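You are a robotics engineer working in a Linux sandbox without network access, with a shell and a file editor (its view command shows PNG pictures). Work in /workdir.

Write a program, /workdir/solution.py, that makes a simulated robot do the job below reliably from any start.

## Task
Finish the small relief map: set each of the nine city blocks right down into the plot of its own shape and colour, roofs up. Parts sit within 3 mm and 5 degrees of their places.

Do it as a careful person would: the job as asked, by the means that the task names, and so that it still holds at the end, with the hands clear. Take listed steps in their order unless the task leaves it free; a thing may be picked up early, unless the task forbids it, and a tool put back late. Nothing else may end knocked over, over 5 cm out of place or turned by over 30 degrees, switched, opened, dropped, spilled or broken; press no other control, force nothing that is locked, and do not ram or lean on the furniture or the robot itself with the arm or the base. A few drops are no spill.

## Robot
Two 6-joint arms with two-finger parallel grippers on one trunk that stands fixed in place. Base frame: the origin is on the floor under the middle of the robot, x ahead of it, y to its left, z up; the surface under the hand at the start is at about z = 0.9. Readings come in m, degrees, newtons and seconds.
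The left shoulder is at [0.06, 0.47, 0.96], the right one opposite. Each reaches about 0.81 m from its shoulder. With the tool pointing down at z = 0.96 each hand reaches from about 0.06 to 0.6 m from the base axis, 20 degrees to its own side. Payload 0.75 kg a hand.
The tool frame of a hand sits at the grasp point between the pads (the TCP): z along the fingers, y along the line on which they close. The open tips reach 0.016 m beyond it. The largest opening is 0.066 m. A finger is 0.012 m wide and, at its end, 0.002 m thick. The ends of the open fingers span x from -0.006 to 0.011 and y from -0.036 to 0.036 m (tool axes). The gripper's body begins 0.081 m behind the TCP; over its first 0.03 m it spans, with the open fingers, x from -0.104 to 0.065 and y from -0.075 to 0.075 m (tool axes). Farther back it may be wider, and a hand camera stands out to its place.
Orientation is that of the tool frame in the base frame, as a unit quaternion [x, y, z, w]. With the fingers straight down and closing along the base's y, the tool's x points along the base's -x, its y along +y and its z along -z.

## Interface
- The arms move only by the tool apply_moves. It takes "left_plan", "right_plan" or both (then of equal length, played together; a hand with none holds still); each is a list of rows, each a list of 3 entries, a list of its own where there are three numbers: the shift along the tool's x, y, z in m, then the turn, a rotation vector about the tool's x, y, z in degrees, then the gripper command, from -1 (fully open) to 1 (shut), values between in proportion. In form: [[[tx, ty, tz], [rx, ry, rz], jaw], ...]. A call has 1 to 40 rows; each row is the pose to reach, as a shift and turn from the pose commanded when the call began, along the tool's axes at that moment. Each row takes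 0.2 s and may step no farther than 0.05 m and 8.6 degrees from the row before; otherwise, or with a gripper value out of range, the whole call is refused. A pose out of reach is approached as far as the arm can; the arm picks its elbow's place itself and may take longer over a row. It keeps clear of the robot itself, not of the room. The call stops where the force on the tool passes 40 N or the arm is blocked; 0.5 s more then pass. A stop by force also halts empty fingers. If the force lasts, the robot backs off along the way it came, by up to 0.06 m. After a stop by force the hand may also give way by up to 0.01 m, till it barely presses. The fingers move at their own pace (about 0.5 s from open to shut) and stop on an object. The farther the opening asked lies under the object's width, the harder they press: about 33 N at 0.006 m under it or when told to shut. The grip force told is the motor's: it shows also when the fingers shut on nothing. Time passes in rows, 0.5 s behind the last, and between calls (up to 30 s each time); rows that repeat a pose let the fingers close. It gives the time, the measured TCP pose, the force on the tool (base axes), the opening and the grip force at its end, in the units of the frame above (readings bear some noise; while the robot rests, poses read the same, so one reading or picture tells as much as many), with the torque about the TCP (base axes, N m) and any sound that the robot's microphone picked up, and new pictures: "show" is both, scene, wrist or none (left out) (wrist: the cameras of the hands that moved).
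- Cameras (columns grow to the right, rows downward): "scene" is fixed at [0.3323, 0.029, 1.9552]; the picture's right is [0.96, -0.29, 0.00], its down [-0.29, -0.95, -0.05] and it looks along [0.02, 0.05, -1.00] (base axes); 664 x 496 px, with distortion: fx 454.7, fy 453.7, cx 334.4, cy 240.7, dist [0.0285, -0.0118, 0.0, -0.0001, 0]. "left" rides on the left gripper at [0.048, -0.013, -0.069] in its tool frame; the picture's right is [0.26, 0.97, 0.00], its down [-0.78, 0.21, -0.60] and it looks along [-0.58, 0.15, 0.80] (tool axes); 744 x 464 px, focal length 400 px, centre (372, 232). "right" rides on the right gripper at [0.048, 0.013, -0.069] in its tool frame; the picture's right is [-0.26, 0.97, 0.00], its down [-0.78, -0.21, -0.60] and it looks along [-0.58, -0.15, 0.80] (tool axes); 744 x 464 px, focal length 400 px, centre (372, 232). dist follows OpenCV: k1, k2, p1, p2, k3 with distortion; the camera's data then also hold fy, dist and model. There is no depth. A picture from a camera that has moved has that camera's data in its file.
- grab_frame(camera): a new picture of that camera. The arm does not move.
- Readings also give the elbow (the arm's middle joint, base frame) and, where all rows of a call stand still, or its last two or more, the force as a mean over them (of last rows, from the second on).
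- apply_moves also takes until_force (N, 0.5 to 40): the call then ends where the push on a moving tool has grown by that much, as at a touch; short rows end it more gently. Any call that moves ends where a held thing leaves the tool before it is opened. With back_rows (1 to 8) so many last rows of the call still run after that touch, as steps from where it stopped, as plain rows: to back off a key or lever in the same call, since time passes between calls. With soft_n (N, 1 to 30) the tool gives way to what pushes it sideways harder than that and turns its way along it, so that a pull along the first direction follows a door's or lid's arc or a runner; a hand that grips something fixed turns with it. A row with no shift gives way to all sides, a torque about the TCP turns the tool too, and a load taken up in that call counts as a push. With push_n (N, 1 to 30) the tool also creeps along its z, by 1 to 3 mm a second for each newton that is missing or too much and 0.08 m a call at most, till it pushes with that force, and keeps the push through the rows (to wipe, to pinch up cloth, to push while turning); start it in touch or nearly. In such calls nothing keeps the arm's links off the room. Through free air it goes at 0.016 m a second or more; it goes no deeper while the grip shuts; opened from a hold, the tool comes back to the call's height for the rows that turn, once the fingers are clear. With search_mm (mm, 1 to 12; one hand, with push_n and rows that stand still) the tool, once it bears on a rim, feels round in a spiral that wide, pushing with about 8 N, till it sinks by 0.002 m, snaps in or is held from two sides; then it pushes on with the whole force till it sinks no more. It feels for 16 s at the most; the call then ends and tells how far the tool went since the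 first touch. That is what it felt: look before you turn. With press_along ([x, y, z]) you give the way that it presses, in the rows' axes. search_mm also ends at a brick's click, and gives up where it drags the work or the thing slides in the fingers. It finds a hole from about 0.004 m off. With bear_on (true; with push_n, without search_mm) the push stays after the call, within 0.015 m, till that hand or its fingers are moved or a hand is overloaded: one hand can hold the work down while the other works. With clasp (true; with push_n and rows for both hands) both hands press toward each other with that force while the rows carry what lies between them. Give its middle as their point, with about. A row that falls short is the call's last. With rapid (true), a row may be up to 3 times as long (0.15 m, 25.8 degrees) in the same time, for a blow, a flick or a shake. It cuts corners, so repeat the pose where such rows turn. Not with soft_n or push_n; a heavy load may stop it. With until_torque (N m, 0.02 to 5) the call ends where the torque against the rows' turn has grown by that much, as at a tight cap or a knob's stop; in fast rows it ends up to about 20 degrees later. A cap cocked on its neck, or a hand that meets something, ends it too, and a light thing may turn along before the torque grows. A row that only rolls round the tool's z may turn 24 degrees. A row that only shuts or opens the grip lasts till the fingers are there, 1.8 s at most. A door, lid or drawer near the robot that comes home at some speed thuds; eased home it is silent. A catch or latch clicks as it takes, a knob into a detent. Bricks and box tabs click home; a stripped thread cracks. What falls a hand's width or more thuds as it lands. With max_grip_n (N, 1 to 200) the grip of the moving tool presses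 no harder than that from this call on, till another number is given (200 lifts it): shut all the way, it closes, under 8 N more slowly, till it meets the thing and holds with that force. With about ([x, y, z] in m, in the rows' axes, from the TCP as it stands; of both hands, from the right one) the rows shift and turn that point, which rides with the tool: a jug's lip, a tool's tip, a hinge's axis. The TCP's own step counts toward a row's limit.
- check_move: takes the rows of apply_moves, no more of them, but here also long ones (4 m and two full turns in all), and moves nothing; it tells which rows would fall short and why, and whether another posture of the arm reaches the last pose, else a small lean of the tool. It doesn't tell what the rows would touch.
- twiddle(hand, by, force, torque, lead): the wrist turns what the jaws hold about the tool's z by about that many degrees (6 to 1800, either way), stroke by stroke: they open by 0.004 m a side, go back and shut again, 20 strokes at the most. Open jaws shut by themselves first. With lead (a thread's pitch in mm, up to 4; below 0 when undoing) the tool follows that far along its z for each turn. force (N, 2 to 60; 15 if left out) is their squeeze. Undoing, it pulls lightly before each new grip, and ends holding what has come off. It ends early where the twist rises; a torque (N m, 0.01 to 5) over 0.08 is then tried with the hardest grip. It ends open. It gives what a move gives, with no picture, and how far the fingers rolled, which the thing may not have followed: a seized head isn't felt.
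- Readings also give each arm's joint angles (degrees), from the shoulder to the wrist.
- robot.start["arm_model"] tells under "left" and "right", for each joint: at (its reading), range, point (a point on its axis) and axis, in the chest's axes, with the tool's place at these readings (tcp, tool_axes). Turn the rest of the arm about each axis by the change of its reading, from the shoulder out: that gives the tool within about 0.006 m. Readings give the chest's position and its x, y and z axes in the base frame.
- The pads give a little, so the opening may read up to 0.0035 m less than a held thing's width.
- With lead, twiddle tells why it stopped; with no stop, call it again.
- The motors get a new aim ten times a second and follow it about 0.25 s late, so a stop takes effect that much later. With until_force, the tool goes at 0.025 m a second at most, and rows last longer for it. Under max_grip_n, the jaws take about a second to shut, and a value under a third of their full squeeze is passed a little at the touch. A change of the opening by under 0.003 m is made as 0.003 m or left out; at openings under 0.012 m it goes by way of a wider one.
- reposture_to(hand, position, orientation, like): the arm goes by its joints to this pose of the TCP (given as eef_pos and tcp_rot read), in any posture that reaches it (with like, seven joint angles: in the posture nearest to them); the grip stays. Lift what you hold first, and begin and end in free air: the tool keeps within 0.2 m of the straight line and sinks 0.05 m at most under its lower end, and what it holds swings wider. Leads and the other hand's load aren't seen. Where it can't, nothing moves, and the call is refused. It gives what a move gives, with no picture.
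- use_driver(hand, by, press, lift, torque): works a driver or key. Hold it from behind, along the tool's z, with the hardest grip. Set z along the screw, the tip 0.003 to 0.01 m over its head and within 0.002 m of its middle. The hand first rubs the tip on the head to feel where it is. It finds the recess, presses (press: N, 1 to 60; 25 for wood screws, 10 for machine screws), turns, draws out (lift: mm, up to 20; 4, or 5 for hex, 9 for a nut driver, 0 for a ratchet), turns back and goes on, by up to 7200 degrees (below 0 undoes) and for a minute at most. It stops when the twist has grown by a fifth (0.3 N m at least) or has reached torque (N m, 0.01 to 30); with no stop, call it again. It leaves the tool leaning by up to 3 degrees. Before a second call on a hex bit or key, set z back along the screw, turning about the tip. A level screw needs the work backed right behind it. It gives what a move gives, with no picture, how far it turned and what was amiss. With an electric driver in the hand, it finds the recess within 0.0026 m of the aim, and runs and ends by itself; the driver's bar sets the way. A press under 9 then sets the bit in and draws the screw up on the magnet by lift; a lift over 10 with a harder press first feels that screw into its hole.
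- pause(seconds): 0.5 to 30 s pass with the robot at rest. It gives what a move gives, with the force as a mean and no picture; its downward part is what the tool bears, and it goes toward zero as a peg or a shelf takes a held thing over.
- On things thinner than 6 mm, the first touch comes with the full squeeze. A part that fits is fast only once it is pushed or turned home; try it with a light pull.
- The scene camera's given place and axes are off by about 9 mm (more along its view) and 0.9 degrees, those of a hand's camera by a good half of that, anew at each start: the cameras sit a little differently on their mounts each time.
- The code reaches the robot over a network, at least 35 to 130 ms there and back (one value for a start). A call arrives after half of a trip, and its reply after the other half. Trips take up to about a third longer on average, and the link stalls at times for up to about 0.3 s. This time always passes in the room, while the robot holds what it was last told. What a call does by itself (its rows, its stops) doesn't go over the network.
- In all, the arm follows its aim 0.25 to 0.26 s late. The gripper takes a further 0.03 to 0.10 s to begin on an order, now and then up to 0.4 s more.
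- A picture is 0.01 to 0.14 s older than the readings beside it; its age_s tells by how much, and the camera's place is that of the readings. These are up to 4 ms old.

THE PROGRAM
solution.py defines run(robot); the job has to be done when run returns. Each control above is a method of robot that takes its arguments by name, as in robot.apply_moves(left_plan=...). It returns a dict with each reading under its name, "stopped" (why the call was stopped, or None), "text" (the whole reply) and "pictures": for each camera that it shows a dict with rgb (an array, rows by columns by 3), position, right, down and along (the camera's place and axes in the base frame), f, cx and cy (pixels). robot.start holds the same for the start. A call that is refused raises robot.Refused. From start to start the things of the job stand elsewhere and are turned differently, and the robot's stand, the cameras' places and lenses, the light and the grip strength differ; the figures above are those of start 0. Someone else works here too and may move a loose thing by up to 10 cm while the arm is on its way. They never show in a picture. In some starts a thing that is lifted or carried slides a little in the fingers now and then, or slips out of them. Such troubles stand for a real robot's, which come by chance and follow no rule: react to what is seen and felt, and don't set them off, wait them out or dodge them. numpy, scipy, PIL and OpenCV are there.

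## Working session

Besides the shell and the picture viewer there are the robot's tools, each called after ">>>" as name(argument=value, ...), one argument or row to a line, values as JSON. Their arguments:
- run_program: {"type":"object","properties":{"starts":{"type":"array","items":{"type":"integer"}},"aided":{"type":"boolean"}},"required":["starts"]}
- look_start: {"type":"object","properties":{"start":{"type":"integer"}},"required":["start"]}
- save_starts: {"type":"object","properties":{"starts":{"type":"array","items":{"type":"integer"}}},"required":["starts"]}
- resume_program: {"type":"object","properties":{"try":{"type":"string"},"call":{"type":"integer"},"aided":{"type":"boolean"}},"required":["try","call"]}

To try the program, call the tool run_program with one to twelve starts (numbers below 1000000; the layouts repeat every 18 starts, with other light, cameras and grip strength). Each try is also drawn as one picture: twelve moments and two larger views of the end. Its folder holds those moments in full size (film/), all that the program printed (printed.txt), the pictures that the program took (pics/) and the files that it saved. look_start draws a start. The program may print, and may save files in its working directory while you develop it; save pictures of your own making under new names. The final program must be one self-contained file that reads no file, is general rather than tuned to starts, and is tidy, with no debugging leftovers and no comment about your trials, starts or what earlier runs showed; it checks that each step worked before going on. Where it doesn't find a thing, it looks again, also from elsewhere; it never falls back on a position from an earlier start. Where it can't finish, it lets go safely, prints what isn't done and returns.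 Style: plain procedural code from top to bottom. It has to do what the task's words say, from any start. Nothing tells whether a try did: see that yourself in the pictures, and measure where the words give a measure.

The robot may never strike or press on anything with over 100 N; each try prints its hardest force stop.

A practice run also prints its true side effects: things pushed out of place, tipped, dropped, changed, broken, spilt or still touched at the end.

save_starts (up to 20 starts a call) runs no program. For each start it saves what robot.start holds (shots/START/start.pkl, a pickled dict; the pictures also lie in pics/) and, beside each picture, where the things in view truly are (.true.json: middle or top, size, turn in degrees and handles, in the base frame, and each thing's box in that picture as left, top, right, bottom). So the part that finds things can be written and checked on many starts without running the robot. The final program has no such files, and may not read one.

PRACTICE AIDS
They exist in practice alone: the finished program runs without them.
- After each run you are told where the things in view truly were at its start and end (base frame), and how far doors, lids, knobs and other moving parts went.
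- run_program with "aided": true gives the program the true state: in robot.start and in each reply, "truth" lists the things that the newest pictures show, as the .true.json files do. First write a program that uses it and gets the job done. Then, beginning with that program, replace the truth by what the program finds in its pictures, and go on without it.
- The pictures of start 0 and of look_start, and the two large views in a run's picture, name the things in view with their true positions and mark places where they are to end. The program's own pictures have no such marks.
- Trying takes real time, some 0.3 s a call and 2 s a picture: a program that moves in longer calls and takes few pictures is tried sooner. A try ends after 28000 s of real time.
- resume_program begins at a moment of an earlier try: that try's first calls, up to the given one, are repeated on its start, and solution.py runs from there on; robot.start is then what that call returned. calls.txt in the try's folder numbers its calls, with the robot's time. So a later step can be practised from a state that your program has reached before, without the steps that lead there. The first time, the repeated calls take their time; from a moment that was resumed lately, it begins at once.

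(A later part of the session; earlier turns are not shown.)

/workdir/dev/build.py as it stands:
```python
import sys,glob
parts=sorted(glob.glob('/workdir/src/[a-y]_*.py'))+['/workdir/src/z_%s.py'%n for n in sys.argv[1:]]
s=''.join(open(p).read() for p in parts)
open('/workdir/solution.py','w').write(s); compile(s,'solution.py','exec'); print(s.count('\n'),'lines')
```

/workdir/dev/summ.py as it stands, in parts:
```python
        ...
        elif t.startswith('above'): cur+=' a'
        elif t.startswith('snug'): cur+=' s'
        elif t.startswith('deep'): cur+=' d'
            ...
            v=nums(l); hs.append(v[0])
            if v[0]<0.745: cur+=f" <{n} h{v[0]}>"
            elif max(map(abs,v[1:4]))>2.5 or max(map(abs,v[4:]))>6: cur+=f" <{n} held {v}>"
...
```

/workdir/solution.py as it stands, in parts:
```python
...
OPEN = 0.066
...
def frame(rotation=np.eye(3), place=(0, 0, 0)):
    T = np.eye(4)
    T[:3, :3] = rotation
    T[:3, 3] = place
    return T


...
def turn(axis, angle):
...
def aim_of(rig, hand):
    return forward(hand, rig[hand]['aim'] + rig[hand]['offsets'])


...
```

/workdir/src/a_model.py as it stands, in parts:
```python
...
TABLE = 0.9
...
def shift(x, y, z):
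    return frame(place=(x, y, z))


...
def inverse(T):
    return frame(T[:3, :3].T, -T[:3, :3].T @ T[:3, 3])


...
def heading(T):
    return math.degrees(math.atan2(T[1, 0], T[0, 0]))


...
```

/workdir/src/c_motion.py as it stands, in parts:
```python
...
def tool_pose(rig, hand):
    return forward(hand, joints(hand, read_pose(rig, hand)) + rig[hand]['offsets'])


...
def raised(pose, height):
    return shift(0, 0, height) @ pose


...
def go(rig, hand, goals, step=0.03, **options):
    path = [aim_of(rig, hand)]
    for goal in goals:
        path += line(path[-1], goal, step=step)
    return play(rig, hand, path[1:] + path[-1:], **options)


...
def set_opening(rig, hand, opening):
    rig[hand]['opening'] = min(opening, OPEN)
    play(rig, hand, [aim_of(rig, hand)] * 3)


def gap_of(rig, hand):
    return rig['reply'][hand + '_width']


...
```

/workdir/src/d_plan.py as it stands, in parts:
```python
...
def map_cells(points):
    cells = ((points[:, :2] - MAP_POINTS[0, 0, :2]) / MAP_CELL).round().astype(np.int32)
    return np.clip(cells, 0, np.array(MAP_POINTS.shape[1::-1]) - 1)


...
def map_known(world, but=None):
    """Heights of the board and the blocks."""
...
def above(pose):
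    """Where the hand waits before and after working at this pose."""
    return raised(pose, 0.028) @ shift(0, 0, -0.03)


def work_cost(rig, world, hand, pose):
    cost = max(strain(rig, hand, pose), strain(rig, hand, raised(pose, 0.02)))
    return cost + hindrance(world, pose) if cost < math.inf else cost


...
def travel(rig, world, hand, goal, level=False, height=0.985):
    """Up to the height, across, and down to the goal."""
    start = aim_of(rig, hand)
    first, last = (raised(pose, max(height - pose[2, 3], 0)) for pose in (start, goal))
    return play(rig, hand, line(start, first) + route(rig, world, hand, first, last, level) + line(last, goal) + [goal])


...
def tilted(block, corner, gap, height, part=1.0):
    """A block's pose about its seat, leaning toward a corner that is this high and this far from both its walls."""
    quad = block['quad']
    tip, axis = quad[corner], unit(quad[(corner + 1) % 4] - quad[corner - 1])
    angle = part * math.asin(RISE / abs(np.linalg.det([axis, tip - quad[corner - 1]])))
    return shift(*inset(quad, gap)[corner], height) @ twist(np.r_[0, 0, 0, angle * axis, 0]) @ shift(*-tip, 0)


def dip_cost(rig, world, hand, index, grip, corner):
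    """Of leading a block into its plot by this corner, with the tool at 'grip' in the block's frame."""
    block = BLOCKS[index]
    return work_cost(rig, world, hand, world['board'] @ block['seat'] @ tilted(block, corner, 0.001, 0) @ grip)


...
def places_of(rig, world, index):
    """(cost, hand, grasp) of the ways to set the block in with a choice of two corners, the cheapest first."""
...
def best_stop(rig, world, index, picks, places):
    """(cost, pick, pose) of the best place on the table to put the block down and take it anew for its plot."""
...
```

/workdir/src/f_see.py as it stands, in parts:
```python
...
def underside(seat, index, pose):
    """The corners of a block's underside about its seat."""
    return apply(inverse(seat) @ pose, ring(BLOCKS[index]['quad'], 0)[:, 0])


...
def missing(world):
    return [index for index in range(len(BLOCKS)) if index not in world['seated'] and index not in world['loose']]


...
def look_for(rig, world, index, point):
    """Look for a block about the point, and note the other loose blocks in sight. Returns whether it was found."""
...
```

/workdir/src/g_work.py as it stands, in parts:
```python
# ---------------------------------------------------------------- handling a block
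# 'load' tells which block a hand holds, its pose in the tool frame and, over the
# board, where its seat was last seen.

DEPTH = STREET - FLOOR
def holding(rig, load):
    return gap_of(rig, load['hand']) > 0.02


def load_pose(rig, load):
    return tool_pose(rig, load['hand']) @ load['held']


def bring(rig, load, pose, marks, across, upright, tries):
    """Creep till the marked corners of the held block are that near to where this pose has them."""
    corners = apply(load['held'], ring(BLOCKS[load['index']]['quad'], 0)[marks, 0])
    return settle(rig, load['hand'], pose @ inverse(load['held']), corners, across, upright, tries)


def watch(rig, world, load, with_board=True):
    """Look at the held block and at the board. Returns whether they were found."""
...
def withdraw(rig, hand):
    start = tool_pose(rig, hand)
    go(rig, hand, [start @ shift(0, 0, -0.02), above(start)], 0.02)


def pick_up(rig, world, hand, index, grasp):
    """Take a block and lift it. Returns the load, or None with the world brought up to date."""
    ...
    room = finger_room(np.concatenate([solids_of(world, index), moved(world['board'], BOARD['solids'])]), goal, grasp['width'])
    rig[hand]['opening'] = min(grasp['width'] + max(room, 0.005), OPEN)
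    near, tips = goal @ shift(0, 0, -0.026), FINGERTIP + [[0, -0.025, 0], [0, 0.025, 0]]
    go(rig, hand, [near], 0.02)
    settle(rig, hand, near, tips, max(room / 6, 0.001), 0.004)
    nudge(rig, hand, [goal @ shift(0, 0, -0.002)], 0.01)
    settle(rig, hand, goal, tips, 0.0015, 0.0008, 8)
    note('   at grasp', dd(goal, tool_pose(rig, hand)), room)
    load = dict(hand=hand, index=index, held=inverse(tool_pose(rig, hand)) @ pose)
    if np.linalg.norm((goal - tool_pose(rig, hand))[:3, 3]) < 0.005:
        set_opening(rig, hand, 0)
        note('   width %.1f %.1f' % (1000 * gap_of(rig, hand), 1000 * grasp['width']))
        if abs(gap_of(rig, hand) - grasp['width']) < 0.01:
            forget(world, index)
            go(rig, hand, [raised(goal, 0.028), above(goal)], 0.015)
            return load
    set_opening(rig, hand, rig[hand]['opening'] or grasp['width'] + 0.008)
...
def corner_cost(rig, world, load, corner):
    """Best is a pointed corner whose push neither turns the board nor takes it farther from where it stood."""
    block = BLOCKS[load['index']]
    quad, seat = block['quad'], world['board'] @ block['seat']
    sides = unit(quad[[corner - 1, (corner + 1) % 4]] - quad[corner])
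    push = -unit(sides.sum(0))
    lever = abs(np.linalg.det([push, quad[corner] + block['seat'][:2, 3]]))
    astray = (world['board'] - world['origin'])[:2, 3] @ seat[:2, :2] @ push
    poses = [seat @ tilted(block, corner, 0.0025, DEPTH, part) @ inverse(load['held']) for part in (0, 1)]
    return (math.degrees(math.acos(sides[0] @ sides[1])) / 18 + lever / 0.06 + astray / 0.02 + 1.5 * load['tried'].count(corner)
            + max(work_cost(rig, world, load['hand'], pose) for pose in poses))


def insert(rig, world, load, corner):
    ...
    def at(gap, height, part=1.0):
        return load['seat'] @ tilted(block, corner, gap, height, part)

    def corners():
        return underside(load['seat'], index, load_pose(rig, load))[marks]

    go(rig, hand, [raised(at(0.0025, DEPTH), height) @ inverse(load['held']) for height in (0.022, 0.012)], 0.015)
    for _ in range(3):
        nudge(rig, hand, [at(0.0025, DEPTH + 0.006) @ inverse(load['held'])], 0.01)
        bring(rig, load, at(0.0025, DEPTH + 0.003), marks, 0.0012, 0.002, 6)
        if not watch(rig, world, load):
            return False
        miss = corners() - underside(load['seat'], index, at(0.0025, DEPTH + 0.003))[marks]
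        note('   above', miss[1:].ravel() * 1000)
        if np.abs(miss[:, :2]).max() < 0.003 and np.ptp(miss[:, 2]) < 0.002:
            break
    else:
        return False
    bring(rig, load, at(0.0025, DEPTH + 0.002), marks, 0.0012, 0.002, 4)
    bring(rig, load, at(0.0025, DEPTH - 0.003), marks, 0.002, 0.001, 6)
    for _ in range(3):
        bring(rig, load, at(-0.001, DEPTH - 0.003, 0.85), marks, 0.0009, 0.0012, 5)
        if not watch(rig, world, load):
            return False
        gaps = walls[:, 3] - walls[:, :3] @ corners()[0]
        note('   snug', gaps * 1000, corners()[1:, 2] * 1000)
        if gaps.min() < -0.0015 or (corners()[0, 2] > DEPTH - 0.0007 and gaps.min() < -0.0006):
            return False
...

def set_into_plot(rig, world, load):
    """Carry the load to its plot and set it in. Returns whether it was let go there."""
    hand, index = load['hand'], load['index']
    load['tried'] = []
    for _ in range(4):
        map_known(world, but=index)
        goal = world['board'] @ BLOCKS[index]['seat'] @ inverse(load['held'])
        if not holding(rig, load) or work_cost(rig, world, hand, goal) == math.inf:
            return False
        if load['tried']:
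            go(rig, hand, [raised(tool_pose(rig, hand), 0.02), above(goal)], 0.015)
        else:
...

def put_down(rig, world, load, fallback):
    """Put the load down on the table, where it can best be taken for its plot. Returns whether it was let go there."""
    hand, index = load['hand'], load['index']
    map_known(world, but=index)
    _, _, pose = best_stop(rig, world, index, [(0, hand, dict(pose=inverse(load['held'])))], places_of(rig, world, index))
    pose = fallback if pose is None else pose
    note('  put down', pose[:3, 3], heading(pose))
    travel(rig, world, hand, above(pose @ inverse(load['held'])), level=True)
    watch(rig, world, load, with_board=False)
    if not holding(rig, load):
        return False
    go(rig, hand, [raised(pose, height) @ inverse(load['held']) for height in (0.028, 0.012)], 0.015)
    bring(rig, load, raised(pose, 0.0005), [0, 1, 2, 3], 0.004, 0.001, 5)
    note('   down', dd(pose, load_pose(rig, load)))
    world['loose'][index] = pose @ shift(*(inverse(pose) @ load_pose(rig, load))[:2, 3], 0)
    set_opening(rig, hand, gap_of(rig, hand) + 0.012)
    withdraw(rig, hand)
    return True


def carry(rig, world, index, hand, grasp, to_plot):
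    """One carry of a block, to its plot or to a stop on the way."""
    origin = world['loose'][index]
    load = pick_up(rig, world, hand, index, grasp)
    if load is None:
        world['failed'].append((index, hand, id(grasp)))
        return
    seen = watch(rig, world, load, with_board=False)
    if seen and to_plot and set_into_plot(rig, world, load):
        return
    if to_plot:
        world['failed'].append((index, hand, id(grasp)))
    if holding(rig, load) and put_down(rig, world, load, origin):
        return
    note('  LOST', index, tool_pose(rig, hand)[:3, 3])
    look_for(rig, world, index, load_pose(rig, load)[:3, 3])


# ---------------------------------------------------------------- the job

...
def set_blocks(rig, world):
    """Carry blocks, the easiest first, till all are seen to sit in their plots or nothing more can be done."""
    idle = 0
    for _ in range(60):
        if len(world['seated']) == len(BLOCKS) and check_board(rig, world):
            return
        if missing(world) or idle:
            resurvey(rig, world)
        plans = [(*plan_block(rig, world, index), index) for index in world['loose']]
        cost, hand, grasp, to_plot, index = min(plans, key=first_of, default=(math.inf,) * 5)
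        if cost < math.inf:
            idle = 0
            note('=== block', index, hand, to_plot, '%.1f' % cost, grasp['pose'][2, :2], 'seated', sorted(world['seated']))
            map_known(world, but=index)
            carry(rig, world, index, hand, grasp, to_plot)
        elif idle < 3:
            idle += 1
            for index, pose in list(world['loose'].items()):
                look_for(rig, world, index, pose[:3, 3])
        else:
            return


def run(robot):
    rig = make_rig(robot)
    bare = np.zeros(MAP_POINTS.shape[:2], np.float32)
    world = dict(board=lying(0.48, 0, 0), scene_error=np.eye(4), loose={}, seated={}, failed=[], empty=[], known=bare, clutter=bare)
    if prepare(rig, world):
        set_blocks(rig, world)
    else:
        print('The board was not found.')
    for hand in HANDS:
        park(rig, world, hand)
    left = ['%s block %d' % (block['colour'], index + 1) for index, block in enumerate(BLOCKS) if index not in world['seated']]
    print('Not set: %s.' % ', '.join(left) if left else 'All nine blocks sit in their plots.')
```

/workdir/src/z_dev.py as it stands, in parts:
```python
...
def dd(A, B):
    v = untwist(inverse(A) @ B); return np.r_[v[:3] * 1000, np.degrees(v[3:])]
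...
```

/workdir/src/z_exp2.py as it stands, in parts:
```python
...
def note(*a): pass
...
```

```bash
cd /workdir && python - <<'E'
def sub(path, old, new):
    s=open(path).read()
    assert s.count(old)==1, (path, old, s.count(old))
    open(path,'w').write(s.replace(old,new))
G='src/g_work.py'
sub(G,'''    poses = [seat @ tilted(block, corner, 0.0025, DEPTH, part) @ inverse(load['held']) for part in (0, 1)]
    return (math.degrees(math.acos(sides[0] @ sides[1])) / 18 + lever / 0.06 + astray / 0.02 + 1.5 * load['tried'].count(corner)
            + max(work_cost(rig, world, load['hand'], pose) for pose in poses))
''','''    return (math.degrees(math.acos(sides[0] @ sides[1])) / 18 + lever / 0.06 + astray / 0.02 + 1.5 * load['tried'].count(corner)
            + 2 * dip_cost(rig, world, load['hand'], load['index'], inverse(load['held']), corner))
''')
s=open(G).read()
i=s.index("    bring(rig, load, at(0.0025, DEPTH - 0.003), marks"); j=s.index("def set_into_plot")
s=s[:i]+'''    bring(rig, load, at(0.0025, 0.0026), marks, 0.002, 0.001, 6)
    note('   dip', gaps() * 1000, corners()[1:, 2] * 1000)
    if corners()[0, 2] > DEPTH - 0.0015:
        return False
    for _ in range(3):
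        bring(rig, load, at(-0.0008, 0.0016), marks, 0.0009, 0.0013, 5)
        if not watch(rig, world, load):
            return False
        note('   snug', gaps() * 1000, corners()[1:, 2] * 1000)
        if gaps().min() < -0.0015 or (corners()[0, 2] > DEPTH - 0.0007 and gaps().min() < -0.0006):
            return False
        if gaps().max() < 0.0003 and corners()[0, 2] < DEPTH - 0.001:
            break
    for _ in range(2):
        if corners()[:, 2].max() < DEPTH - 0.0012 and gaps().max() < 0.0009:
            break
        bring(rig, load, at(-0.0007, 0.0002, 0.75), marks, 0.001, 0.0008, 4)
        if not watch(rig, world, load):
            return False
        note('   deep', gaps() * 1000, corners()[1:, 2] * 1000, 'yaw %.2f' % heading(inverse(load['seat']) @ load_pose(rig, load)))
    return corners()[0, 2] < DEPTH - 0.002 and np.abs(gaps()).max() < 0.0012


'''+s[j:]
s=s.replace('''        return underside(load['seat'], index, load_pose(rig, load))[marks]

''','''        return underside(load['seat'], index, load_pose(rig, load))[marks]

    def gaps():
        return walls[:, 3] - walls[:, :3] @ corners()[0]

''')
i=s.index("def put_down("); j=s.index("# ---------------------------------------------------------------- the job")
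s=s[:i]+'''def put_down(rig, world, load, origin, back):
    """Put the load down on the table: back at its origin, or where it can best be taken for its plot.
    Returns whether it was let go there."""
    hand, index = load['hand'], load['index']
    for _ in range(3):
        map_known(world, but=index)
        grip, pose = inverse(load['held']), None
        if not back or origin[2, 3] > TABLE + 0.004 or work_cost(rig, world, hand, origin @ grip) > 3:
            _, _, pose = best_stop(rig, world, index, [(0, hand, dict(pose=grip))], places_of(rig, world, index))
        pose = origin if pose is None else pose
        note('  put down', pose[:3, 3], heading(pose))
        travel(rig, world, hand, above(pose @ grip), level=True)
        watch(rig, world, load, with_board=False)
        if not holding(rig, load):
            return False
        go(rig, hand, [raised(pose, height) @ inverse(load['held']) for height in (0.028, 0.012)], 0.015)
        bring(rig, load, raised(pose, 0.0005), [0, 1, 2, 3], 0.004, 0.001, 5)
        note('   down', dd(pose, load_pose(rig, load)))
        if (load_pose(rig, load) - pose)[2, 3] < 0.006:
            break
        cv2.circle(world['bare'], map_cells(pose[None, :3, 3])[0].tolist(), 8, 0, -1)
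        back = False
    world['loose'][index] = pose @ shift(*(inverse(pose) @ load_pose(rig, load))[:2, 3], 0)
    set_opening(rig, hand, gap_of(rig, hand) + 0.012)
    withdraw(rig, hand)
    return True


def carry(rig, world, index, hand, grasp, to_plot):
    """One carry of a block, to its plot or to a stop on the way. Returns whether it went as planned."""
    load = pick_up(rig, world, hand, index, grasp)
    if load is None:
        world['failed'].append(('pick', index, hand, grasp['number']))
        return False
    seen = watch(rig, world, load, with_board=False)
    if seen and to_plot and set_into_plot(rig, world, load):
        return True
    if holding(rig, load) and to_plot:
        world['failed'].append(('place', index, hand, grasp['number']))
    if holding(rig, load) and put_down(rig, world, load, load['origin'], to_plot):
        world['stops'].append(index)
        return not to_plot
    note('  LOST', index, tool_pose(rig, hand)[:3, 3])
    look_for(rig, world, index, load_pose(rig, load)[:3, 3])
    return False


'''+s[j:]
s=s.replace("def put_down(rig, world, load, origin, back):","def put_down(rig, world, load, back):").replace("put_down(rig, world, load, load['origin'], to_plot)","put_down(rig, world, load, back=to_plot)")
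s=s.replace("""    Returns whether it was let go there.\"\"\"
    hand, index = load['hand'], load['index']
""","""    Returns whether it was let go there.\"\"\"
    hand, index, origin = load['hand'], load['index'], load['origin']
""")
s=s.replace("load = dict(hand=hand, index=index, held=","load = dict(hand=hand, index=index, origin=pose, held=")
s=s.replace("""# 'load' tells which block a hand holds, its pose in the tool frame and, over the
# board, where its seat was last seen.""","""# 'load' tells which block a hand holds, where it came from, its pose in the tool
# frame and, over the board, where its seat was last seen.""")
s=s.replace("    idle = 0\n    for _ in range(60):","    idle, smooth = 0, True\n    for _ in range(60):")
s=s.replace("        if missing(world) or idle:","        if missing(world) or idle or not smooth:")
s=s.replace("            carry(rig, world, index, hand, grasp, to_plot)\n","            smooth = carry(rig, world, index, hand, grasp, to_plot)\n")
s=s.replace("failed=[], empty=[], known=bare, clutter=bare)","known=bare, clutter=bare,\n                 failed=[], stops=[], empty=[])")
open(G,'w').write(s)
sub('dev/summ.py',"        elif t.startswith('snug')","        elif t.startswith('dip'): cur+=' i'\n        elif t.startswith('snug')")
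sub('dev/summ.py',"if v[0]<0.745: cur","if v[0]<0.7: cur")
E
python dev/build.py dev && python -c "import solution"
```

```text
1409 lines
```

>>> run_program(
  starts=[5,16,17,29],
)

```text
start 5: the program ran to its end; ended at 711 s after 382 calls; force stops 0; side effects: none; picture: runs/012_start5/film.png
truly, at the start (base frame, m): small map board middle [0.438, -0.046, 0.909], turned -95.0 degrees; orange city block middle [0.591, -0.262, 0.912], turned 124.0 degrees; grey city block middle [0.448, 0.135, 0.913], turned 21.0 degrees; pink city block middle [0.323, -0.219, 0.912], turned -154.0 degrees; pink city block middle [0.356, 0.234, 0.912], turned 101.0 degrees; orange city block middle [0.329, -0.342, 0.912], turned 5.0 degrees; grey city block middle [0.466, 0.255, 0.913], turned 116.0 degrees; grey city block middle [0.424, -0.312, 0.912], turned 69.0 degrees; pink city block middle [0.333, 0.141, 0.913], turned 167.0 degrees; orange city block middle [0.431, -0.209, 0.912], turned 14.0 degrees; test sheet middle [0.66, 0.16, 0.9], its own corners [[0.56, 0.312, 0.9], [0.55, 0.015, 0.9], [0.76, 0.008, 0.9], [0.77, 0.305, 0.902]], 100% lying open; yellow paint dish middle [0.631, -0.362, 0.918], turned 70.0 degrees
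truly, at the end (base frame, m): small map board middle [0.434, -0.047, 0.909], turned -96.0 degrees; orange city block middle [0.386, 0.026, 0.924], turned -96.0 degrees; grey city block middle [0.382, -0.033, 0.925], turned -96.0 degrees; pink city block middle [0.38, -0.1, 0.924], turned -96.0 degrees; pink city block middle [0.442, 0.019, 0.924], turned -96.0 degrees; orange city block middle [0.435, -0.044, 0.924], turned -96.0 degrees; grey city block middle [0.427, -0.106, 0.925], turned -96.0 degrees; grey city block middle [0.497, 0.006, 0.924], turned -96.0 degrees; pink city block middle [0.486, -0.05, 0.925], turned -96.0 degrees; orange city block middle [0.478, -0.112, 0.924], turned -96.0 degrees
All nine blocks sit in their plots.

start 16: the program ran to its end; ended at 724 s after 387 calls; force stops 0; side effects: none; picture: runs/012_start16/film.png
truly, at the start (base frame, m): small map board middle [0.428, -0.062, 0.909], turned -97.0 degrees; orange city block middle [0.559, -0.259, 0.912], turned 109.0 degrees; grey city block middle [0.469, 0.119, 0.913], turned 0.0 degrees; pink city block middle [0.303, -0.234, 0.912], turned -87.0 degrees; pink city block middle [0.328, 0.222, 0.912], turned 92.0 degrees; orange city block middle [0.328, -0.385, 0.912], turned 3.0 degrees; grey city block middle [0.428, 0.229, 0.913], turned -134.0 degrees; grey city block middle [0.431, -0.38, 0.912], turned 75.0 degrees; pink city block middle [0.346, 0.132, 0.913], turned -15.0 degrees; orange city block middle [0.404, -0.24, 0.912], turned -5.0 degrees; yellow paint dish middle [0.631, -0.362, 0.918], turned 70.0 degrees; test sheet middle [0.66, 0.16, 0.9], its own corners [[0.56, 0.312, 0.9], [0.55, 0.015, 0.9], [0.76, 0.008, 0.9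], [0.77, 0.304, 0.902]], 100% lying open
truly, at the end (base frame, m): small map board middle [0.422, -0.062, 0.909], turned -98.0 degrees; orange city block middle [0.377, 0.012, 0.924], turned -98.0 degrees; grey city block middle [0.371, -0.046, 0.925], turned -98.0 degrees; pink city block middle [0.365, -0.113, 0.924], turned -98.0 degrees; pink city block middle [0.432, 0.003, 0.924], turned -98.0 degrees; orange city block middle [0.423, -0.059, 0.924], turned -98.0 degrees; grey city block middle [0.413, -0.12, 0.925], turned -98.0 degrees; grey city block middle [0.486, -0.011, 0.924], turned -98.0 degrees; pink city block middle [0.473, -0.068, 0.925], turned -98.0 degrees; orange city block middle [0.463, -0.129, 0.924], turned -99.0 degrees
All nine blocks sit in their plots.

start 17: the program ran to its end; ended at 774 s after 404 calls; force stops 0; side effects: none; picture: runs/012_start17/film.png
truly, at the start (base frame, m): small map board middle [0.398, -0.094, 0.909], turned -101.0 degrees; orange city block middle [0.529, -0.401, 0.912], turned 105.0 degrees; grey city block middle [0.516, 0.071, 0.913], turned 5.0 degrees; pink city block middle [0.363, -0.292, 0.912], turned -147.0 degrees; pink city block middle [0.405, 0.182, 0.912], turned 80.0 degrees; orange city block middle [0.366, -0.405, 0.912], turned 1.0 degrees; grey city block middle [0.569, 0.158, 0.913], turned 100.0 degrees; grey city block middle [0.502, -0.272, 0.912], turned 104.0 degrees; pink city block middle [0.368, 0.104, 0.913], turned -177.0 degrees; orange city block middle [0.592, -0.207, 0.912], turned 35.0 degrees
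truly, at the end (base frame, m): small map board middle [0.398, -0.091, 0.909], turned -101.0 degrees; orange city block middle [0.357, -0.016, 0.924], turned -101.0 degrees; grey city block middle [0.347, -0.073, 0.925], turned -101.0 degrees; pink city block middle [0.338, -0.14, 0.924], turned -101.0 degrees; pink city block middle [0.411, -0.027, 0.924], turned -101.0 degrees; orange city block middle [0.399, -0.089, 0.924], turned -101.0 degrees; grey city block middle [0.386, -0.149, 0.925], turned -101.0 degrees; grey city block middle [0.465, -0.044, 0.924], turned -101.0 degrees; pink city block middle [0.449, -0.099, 0.925], turned -101.0 degrees; orange city block middle [0.435, -0.161, 0.924], turned -101.0 degrees
All nine blocks sit in their plots.

start 29: the program ran to its end; ended at 611 s after 324 calls; force stops 0; side effects: none; picture: runs/012_start29/film.png
truly, at the start (base frame, m): small map board middle [0.397, -0.045, 0.909], turned 165.0 degrees; orange city block middle [0.522, -0.285, 0.912], turned 90.0 degrees; grey city block middle [0.473, 0.121, 0.913], turned 21.0 degrees; pink city block middle [0.335, -0.219, 0.912], turned -164.0 degrees; pink city block middle [0.335, 0.246, 0.912], turned 92.0 degrees; orange city block middle [0.307, -0.315, 0.912], turned -9.0 degrees; grey city block middle [0.505, 0.22, 0.913], turned 96.0 degrees; grey city block middle [0.413, -0.366, 0.912], turned 95.0 degrees; pink city block middle [0.354, 0.146, 0.913], turned 167.0 degrees; orange city block middle [0.511, -0.21, 0.912], turned -2.0 degrees; yellow paint dish middle [0.631, -0.362, 0.918], turned 70.0 degrees; test sheet middle [0.66, 0.16, 0.9], its own corners [[0.56, 0.312, 0.9], [0.55, 0.015, 0.9],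 [0.76, 0.008, 0.9], [0.77, 0.305, 0.902]], 100% lying open
truly, at the end (base frame, m): small map board middle [0.39, -0.049, 0.909], turned 165.0 degrees; orange city block middle [0.469, -0.013, 0.924], turned 164.0 degrees; grey city block middle [0.412, 0.0, 0.925], turned 165.0 degrees; pink city block middle [0.347, 0.013, 0.924], turned 165.0 degrees; pink city block middle [0.454, -0.068, 0.924], turned 165.0 degrees; orange city block middle [0.393, -0.051, 0.924], turned 165.0 degrees; grey city block middle [0.333, -0.033, 0.925], turned 164.0 degrees; grey city block middle [0.433, -0.119, 0.924], turned 165.0 degrees; pink city block middle [0.379, -0.1, 0.925], turned 165.0 degrees; orange city block middle [0.319, -0.082, 0.924], turned 165.0 degrees
All nine blocks sit in their plots.
```

```bash
cd /workdir && cp solution.py dev/sol_v3.py; python dev/summ.py 012
```

```text
##### 012_start16
 <3 scene board 0.92> calib 0.6609586527063397 1 <31 scene board 0.91>
 [31] b8 r plot 0.0: c3 a i s d c1 a i s d R
 [72] b2 r plot 0.0: c3 a i s R
 [104] b4 r plot 0.1: c2 a i s d R
 [133] b6 r plot 0.5: c2 a i s d R
 [169] b7 l plot 0.7: c0 a i s s s d d R
 [208] b3 l plot 0.7: c1 a i s R
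 [236] b0 r plot 1.4: c2 a i s s d R
 [274] b5 l STOP 4.0: putdown
 [290] b5 r plot 0.0: c0 a i s d R
 [325] b1 l STOP 4.2: putdown
 [347] b1 r plot 0.2: c1 a i s d R
 min board 0.73 held 0.78
##### 012_start17
 <3 scene board 0.98> calib 0.8848624831916951 1 <29 scene board 0.98>
 [29] b8 r plot 0.0: c3 a i s d R
 [59] b6 r plot 0.0: <70 held [0.85, 6.67, 0.45, -0.52, 0.23, 4.87, -0.45]> c2 a i s d R
 [91] b4 r plot 0.0: c2 a i s d d R
 [124] b0 r plot 0.3: c2 a i s d R
 [151] b7 l plot 1.2: c0 a i s d R
 [189] b2 r plot 1.8: c2 a i s s c1 a i s d R
 [245] b3 l plot 2.1: <254 !! stopped in row 5 (left hand): the held thing left the tool; the commanded pose is now the measured one ['st> <255 LOST 3 [0.45 0.17 0.98]> <257 hunt 1 0.94 (array([0.38, 0.1 , 0.9 ]), 0)> <257 hunt 3 0.97 (array([0.43, 0.17, 0.9 ]), 0)> <257 hunt 5 0.37 (array([0.47, 0.27, 0.9 ]), 0)> <259 scene board 0.71>
 [259] b3 l plot 2.8: <278 width [53.8, 49.7]> <280 held [0.91, -0.96, 4.62, -1.88, -0.05, 0.11, -2.46]> c0 a i s d R
 [308] b1 l STOP 4.7: putdown
 [321] b1 r plot 0.7: c1 a i s R
 [345] b5 l STOP 5.3: putdown
 [366] b5 r plot 0.7: c0 a i s d R
 min board 0.77 held 0.77
##### 012_start29
 <3 scene board 0.90> calib 0.6864896748018988 1 <29 scene board 0.90>
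 [29] b2 r plot 0.0: c3 a i s R
 [54] b0 r plot 0.0: c2 a i s s d R
 [92] b4 r plot 0.0: c2 a i s d d R
 [122] b5 l plot 0.2: c0 a i s R
 [150] b8 r plot 0.8: c3 a i s d d R
 [189] b1 l plot 2.5: c1 a i s R
 [219] b7 l plot 2.5: c1 a i s d R
 [248] b3 l plot 3.7: c1 a i s d R
 [281] b6 r plot 3.9: c2 a i s d R
 min board 0.77 held 0.77
##### 012_start5
 <3 scene board 0.95> calib 0.5379396612335069 1 <29 scene board 0.95> <29 scene block 4 0.92 [ 0.33 -0.34] 4.68695>
 [29] b8 r plot 0.0: c3 a i s d R
 [57] b2 r plot 0.1: c2 a i s d R
 [85] b4 r plot 0.2: c2 a i s d R
 [111] b7 l plot 0.6: c0 a i s s s d R
 [152] b3 l plot 0.6: c1 a i s R
 [180] b6 r plot 1.0: c2 a i s d R
 [220] b5 l STOP 4.0: putdown
 [237] b5 r plot 0.0: c0 a i s d d R
 [280] b1 l STOP 4.7: putdown
 [299] b1 r plot 0.7: c1 a i s d d R
 [338] b0 r plot 3.9: c2 a i s <374 !! None []> R
 min board 0.67 held 0.82
```

View /workdir/runs/012_start5/film.png

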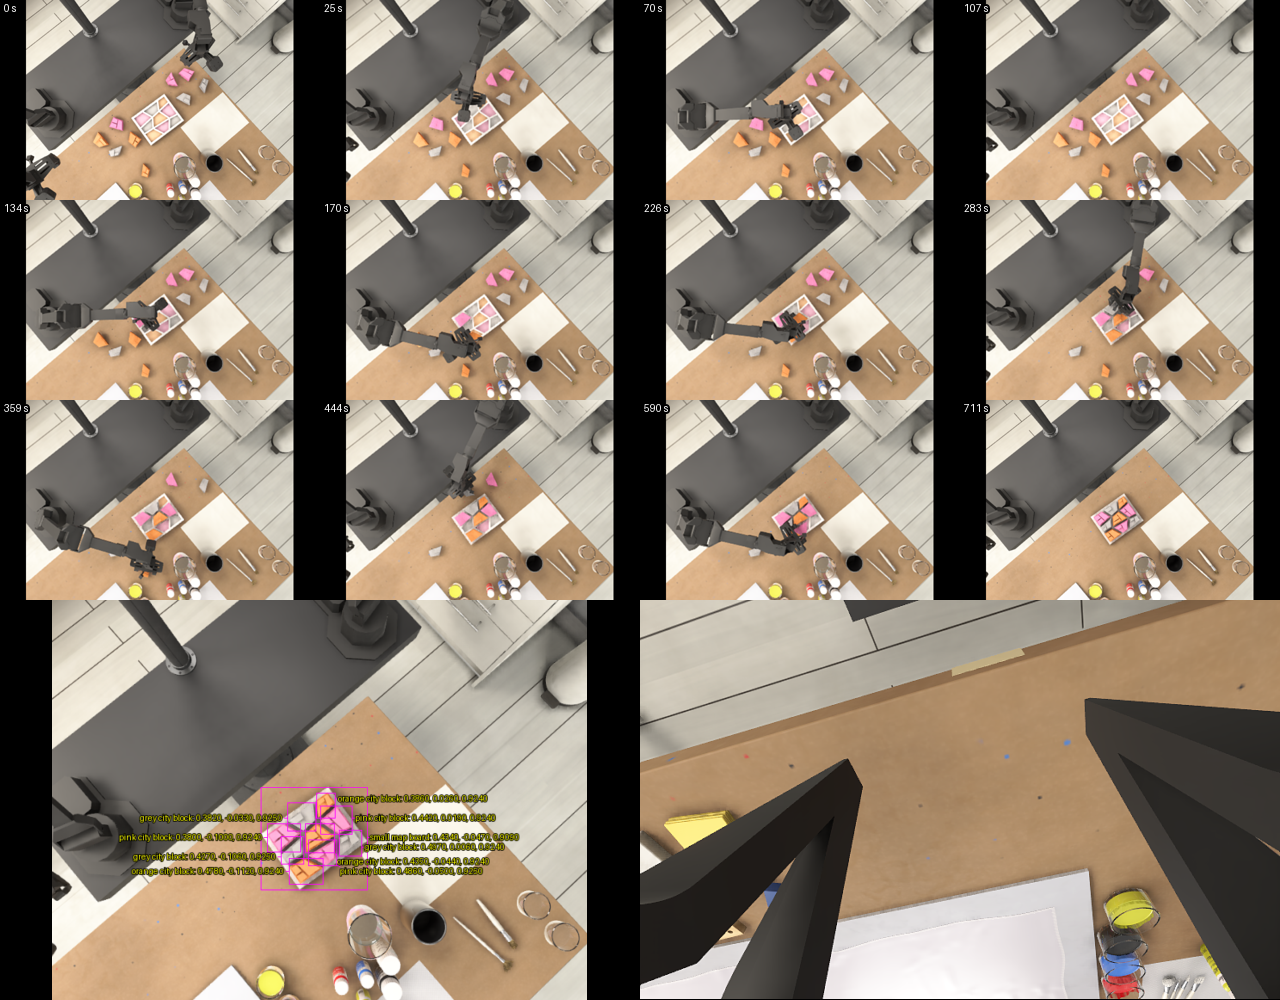

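```bash
cd /workdir && cat dev/build.py && cat > src/z_stress.py <<'E'
exec_marker = None
RNG = [None]
FAULTS = []
_insert, _travel, _pick_up = insert, travel, pick_up
LOAD = [None]
COUNT = [0]
def pick_up(rig, world, hand, index, grasp):
    if RNG[0] is None:
        RNG[0] = np.random.default_rng(int(abs(rig['robot'].start['left_eef_pos'][0]) * 1e4) + int(rig['robot'].start['pictures']['scene']['f'] * 10))
        kinds = ['perch', 'dropboard', 'droptravel', 'board', 'dropboard', 'perch']
        RNG[0].shuffle(kinds)
        FAULTS.extend(zip(sorted(RNG[0].choice(9, 4, replace=False)), kinds))
    LOAD[0] = _pick_up(rig, world, hand, index, grasp)
    if LOAD[0] and due(world, 'board'):
        a = RNG[0].uniform(0, 6.28)
        world['board'] = shift(0.08 * math.cos(a), 0.08 * math.sin(a), 0) @ world['board'] @ turn('z', RNG[0].uniform(-15, 15))
    return LOAD[0]
def due(world, kind):
    if FAULTS and FAULTS[0][0] <= len(world['seated']) and FAULTS[0][1] == kind:
        note('FAULT', FAULTS.pop(0)[1])
        return True
def insert(rig, world, load, corner):
    hand = load['hand']
    if due(world, 'perch'):
        a, r = RNG[0].uniform(0, 6.28), RNG[0].uniform(0.002, 0.006)
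        pose = load['seat'] @ shift(r * math.cos(a), r * math.sin(a), DEPTH + 0.002) @ turn('z', RNG[0].uniform(-3, 3))
        go(rig, hand, [raised(pose, 0.015) @ inverse(load['held'])])
        bring(rig, load, pose, [0, 1, 2, 3], 0.001, 0.001, 5)
        return True
    if due(world, 'dropboard'):
        go(rig, hand, [shift(*RNG[0].uniform(-0.03, 0.03, 2), 0) @ aim_of(rig, hand)])
        set_opening(rig, hand, OPEN)
        set_opening(rig, hand, 0)
        return False
    return _insert(rig, world, load, corner)
def travel(rig, world, hand, goal, level=False, **kw):
    if level and due(world, 'droptravel'):
        start = aim_of(rig, hand)
        part = RNG[0].uniform(0.3, 0.7)
        _travel(rig, world, hand, frame(start[:3, :3], start[:3, 3] * (1 - part) + goal[:3, 3] * part), level)
        set_opening(rig, hand, OPEN)
        set_opening(rig, hand, 0)
    return _travel(rig, world, hand, goal, level, **kw)
E
python - <<'E'
s=open('/workdir/dev/build.py').read()
print(len(s))
E
python - <<'E'
import glob,sys
code='''import sys,glob
parts=sorted(glob.glob('/workdir/src/[a-y]_*.py'))+['/workdir/src/z_%s.py'%n for n in sys.argv[1:]]
s=''.join(open(p).read() for p in parts)
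if not sys.argv[1:]:
    s=''.join(l for l in s.splitlines(True) if not l.lstrip().startswith('note('))
open('/workdir/solution.py','w').write(s); print(s.count('\\n'),'lines')
'''
open('/workdir/dev/build.py','w').write(code)
E
python dev/build.py dev stress && python -c "import solution"; python - <<'E'
import pickle
D=pickle.load(open('/workdir/runs/012_start5/log.pkl','rb'))
for n in range(370,376): print(n+1,[l for l in D['log'][n][2]['text'].split('\n') if 'reach' in l], D['log'][n][2].get('right_joint angles'))
E
```

```text
import sys,glob
parts=sorted(glob.glob('/workdir/src/[a-y]_*.py'))+['/workdir/src/z_%s.py'%n for n in sys.argv[1:]]
s=''.join(open(p).read() for p in parts)
open('/workdir/solution.py','w').write(s); compile(s,'solution.py','exec'); print(s.count('\n'),'lines')
262
1452 lines
371 [] [40.8, 54.5, 0.0, 30.9, 21.4, 76.4, 138.9]
372 [] [40.8, 54.5, 0.0, 30.9, 21.4, 76.5, 138.9]
373 [] [40.6, 54.9, 0.0, 30.4, 21.0, 77.0, 138.9]
374 ['right hand out of reach, approached as far as the arm can: row 3 (row 3: the arm is stretched; short by 0.009 m and 0.0 degrees)'] [39.3, 59.2, 0.0, 14.4, 19.8, 89.2, 142.7]
375 [] [39.3, 56.6, 0.0, 21.4, 19.9, 86.0, 141.4]
376 [] [53.7, 35.9, 0.0, 48.4, -16.3, 81.0, -30.2]
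```

>>> run_program(
  starts=[0,3,7,12],
)

```text
start 0: the program ran to its end; ended at 869 s after 429 calls; force stops 0; side effects: none; picture: runs/013_start0/film.png
truly, at the start (base frame, m): small map board middle [0.404, 0.025, 0.909], turned -92.0 degrees; orange city block middle [0.437, -0.279, 0.912], turned 114.0 degrees; grey city block middle [0.497, 0.231, 0.913], turned 135.0 degrees; pink city block middle [0.34, -0.189, 0.912], turned -170.0 degrees; pink city block middle [0.304, 0.298, 0.912], turned 26.0 degrees; orange city block middle [0.34, -0.281, 0.912], turned -7.0 degrees; grey city block middle [0.441, 0.313, 0.913], turned 177.0 degrees; grey city block middle [0.444, -0.387, 0.912], turned 23.0 degrees; pink city block middle [0.356, 0.192, 0.913], turned 22.0 degrees; orange city block middle [0.512, -0.174, 0.912], turned 9.0 degrees; yellow paint dish middle [0.631, -0.312, 0.918], turned 70.0 degrees
truly, at the end (base frame, m): small map board middle [0.402, 0.033, 0.909], turned -92.0 degrees; orange city block middle [0.349, 0.101, 0.924], turned -92.0 degrees; grey city block middle [0.35, 0.042, 0.925], turned -93.0 degrees; pink city block middle [0.351, -0.024, 0.924], turned -92.0 degrees; pink city block middle [0.406, 0.098, 0.924], turned -92.0 degrees; orange city block middle [0.403, 0.037, 0.924], turned -92.0 degrees; grey city block middle [0.4, -0.027, 0.925], turned -92.0 degrees; grey city block middle [0.473, 0.11, 0.936], turned -97.0 degrees; pink city block middle [0.454, 0.033, 0.925], turned -92.0 degrees; orange city block middle [0.45, -0.03, 0.924], turned -92.0 degrees
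Not set: grey block 1.

start 3: the program ran to its end; ended at 861 s after 457 calls; force stops 0; side effects: none; picture: runs/013_start3/film.png
truly, at the start (base frame, m): small map board middle [0.409, -0.138, 0.909], turned -174.0 degrees; orange city block middle [0.552, -0.323, 0.912], turned 82.0 degrees; grey city block middle [0.435, 0.035, 0.913], turned -78.0 degrees; pink city block middle [0.329, -0.318, 0.912], turned 167.0 degrees; pink city block middle [0.308, 0.108, 0.912], turned 63.0 degrees; orange city block middle [0.325, -0.438, 0.912], turned -2.0 degrees; grey city block middle [0.502, 0.054, 0.913], turned -89.0 degrees; grey city block middle [0.433, -0.456, 0.912], turned 89.0 degrees; pink city block middle [0.319, 0.018, 0.913], turned 169.0 degrees; orange city block middle [0.452, -0.313, 0.912], turned -18.0 degrees; water glass middle [0.674, -0.195, 0.98], turned -90.0 degrees
truly, at the end (base frame, m): small map board middle [0.409, -0.139, 0.909], turned -174.0 degrees; orange city block middle [0.469, -0.077, 0.924], turned -174.0 degrees; grey city block middle [0.411, -0.086, 0.925], turned -173.0 degrees; pink city block middle [0.345, -0.097, 0.924], turned -174.0 degrees; pink city block middle [0.474, -0.133, 0.924], turned -174.0 degrees; orange city block middle [0.412, -0.14, 0.924], turned -174.0 degrees; grey city block middle [0.35, -0.145, 0.925], turned -174.0 degrees; grey city block middle [0.474, -0.189, 0.924], turned -174.0 degrees; pink city block middle [0.417, -0.191, 0.925], turned -174.0 degrees; orange city block middle [0.355, -0.196, 0.924], turned -174.0 degrees
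All nine blocks sit in their plots.

start 7: the program ran to its end; ended at 1297 s after 553 calls; force stops 0; side effects: none; picture: runs/013_start7/film.png
truly, at the start (base frame, m): small map board middle [0.368, -0.145, 0.909], turned -86.0 degrees; orange city block middle [0.575, -0.35, 0.912], turned 118.0 degrees; grey city block middle [0.456, 0.08, 0.913], turned -40.0 degrees; pink city block middle [0.331, -0.319, 0.912], turned -155.0 degrees; pink city block middle [0.339, 0.147, 0.912], turned -64.0 degrees; orange city block middle [0.32, -0.425, 0.912], turned 4.0 degrees; grey city block middle [0.465, 0.177, 0.913], turned 171.0 degrees; grey city block middle [0.418, -0.456, 0.912], turned 59.0 degrees; pink city block middle [0.305, 0.03, 0.913], turned 168.0 degrees; orange city block middle [0.541, -0.259, 0.912], turned -18.0 degrees; test sheet middle [0.66, 0.06, 0.9], its own corners [[0.56, 0.212, 0.9], [0.55, -0.085, 0.9], [0.76, -0.092, 0.9], [0.77, 0.204, 0.902]], 100% lying open; water glass middle [0.674, -0.195, 0.98], turned -90.0 degrees
truly, at the end (base frame, m): small map board middle [0.366, -0.144, 0.909], turned -86.0 degrees; orange city block middle [0.306, -0.082, 0.924], turned -86.0 degrees; grey city block middle [0.313, -0.141, 0.925], turned -86.0 degrees; pink city block middle [0.322, -0.206, 0.924], turned -86.0 degrees; pink city block middle [0.362, -0.079, 0.924], turned -86.0 degrees; orange city block middle [0.367, -0.141, 0.924], turned -86.0 degrees; grey city block middle [0.364, -0.231, 0.935], turned -91.0 degrees; grey city block middle [0.418, -0.081, 0.924], turned -86.0 degrees; pink city block middle [0.418, -0.138, 0.925], turned -86.0 degrees; orange city block middle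 [0.421, -0.2, 0.924], turned -86.0 degrees
Not set: grey block 6.

start 12: the program ran to its end; ended at 1387 s after 604 calls; force stops 0; side effects: none; picture: runs/013_start12/film.png
truly, at the start (base frame, m): small map board middle [0.468, -0.111, 0.909], turned 0.0 degrees; orange city block middle [0.651, -0.32, 0.912], turned 77.0 degrees; grey city block middle [0.528, 0.079, 0.913], turned 5.0 degrees; pink city block middle [0.373, -0.299, 0.912], turned -172.0 degrees; pink city block middle [0.388, 0.204, 0.912], turned 81.0 degrees; orange city block middle [0.38, -0.424, 0.912], turned -11.0 degrees; grey city block middle [0.55, 0.197, 0.913], turned -146.0 degrees; grey city block middle [0.483, -0.404, 0.912], turned 93.0 degrees; pink city block middle [0.424, 0.07, 0.913], turned 169.0 degrees; orange city block middle [0.483, -0.3, 0.912], turned 0.0 degrees
truly, at the end (base frame, m): small map board middle [0.474, -0.108, 0.909], turned 0.0 degrees; orange city block middle [0.407, -0.163, 0.924], turned -1.0 degrees; grey city block middle [0.465, -0.161, 0.925], turned 0.0 degrees; pink city block middle [0.532, -0.156, 0.924], turned 0.0 degrees; pink city block middle [0.408, -0.106, 0.924], turned 0.0 degrees; orange city block middle [0.471, -0.107, 0.924], turned 0.0 degrees; grey city block middle [0.534, -0.109, 0.925], turned 0.0 degrees; grey city block middle [0.397, 0.025, 0.912], turned 3.0 degrees; pink city block middle [0.472, -0.055, 0.925], turned 0.0 degrees; orange city block middle [0.535, -0.058, 0.924], turned -1.0 degrees
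Not set: grey block 1.
```

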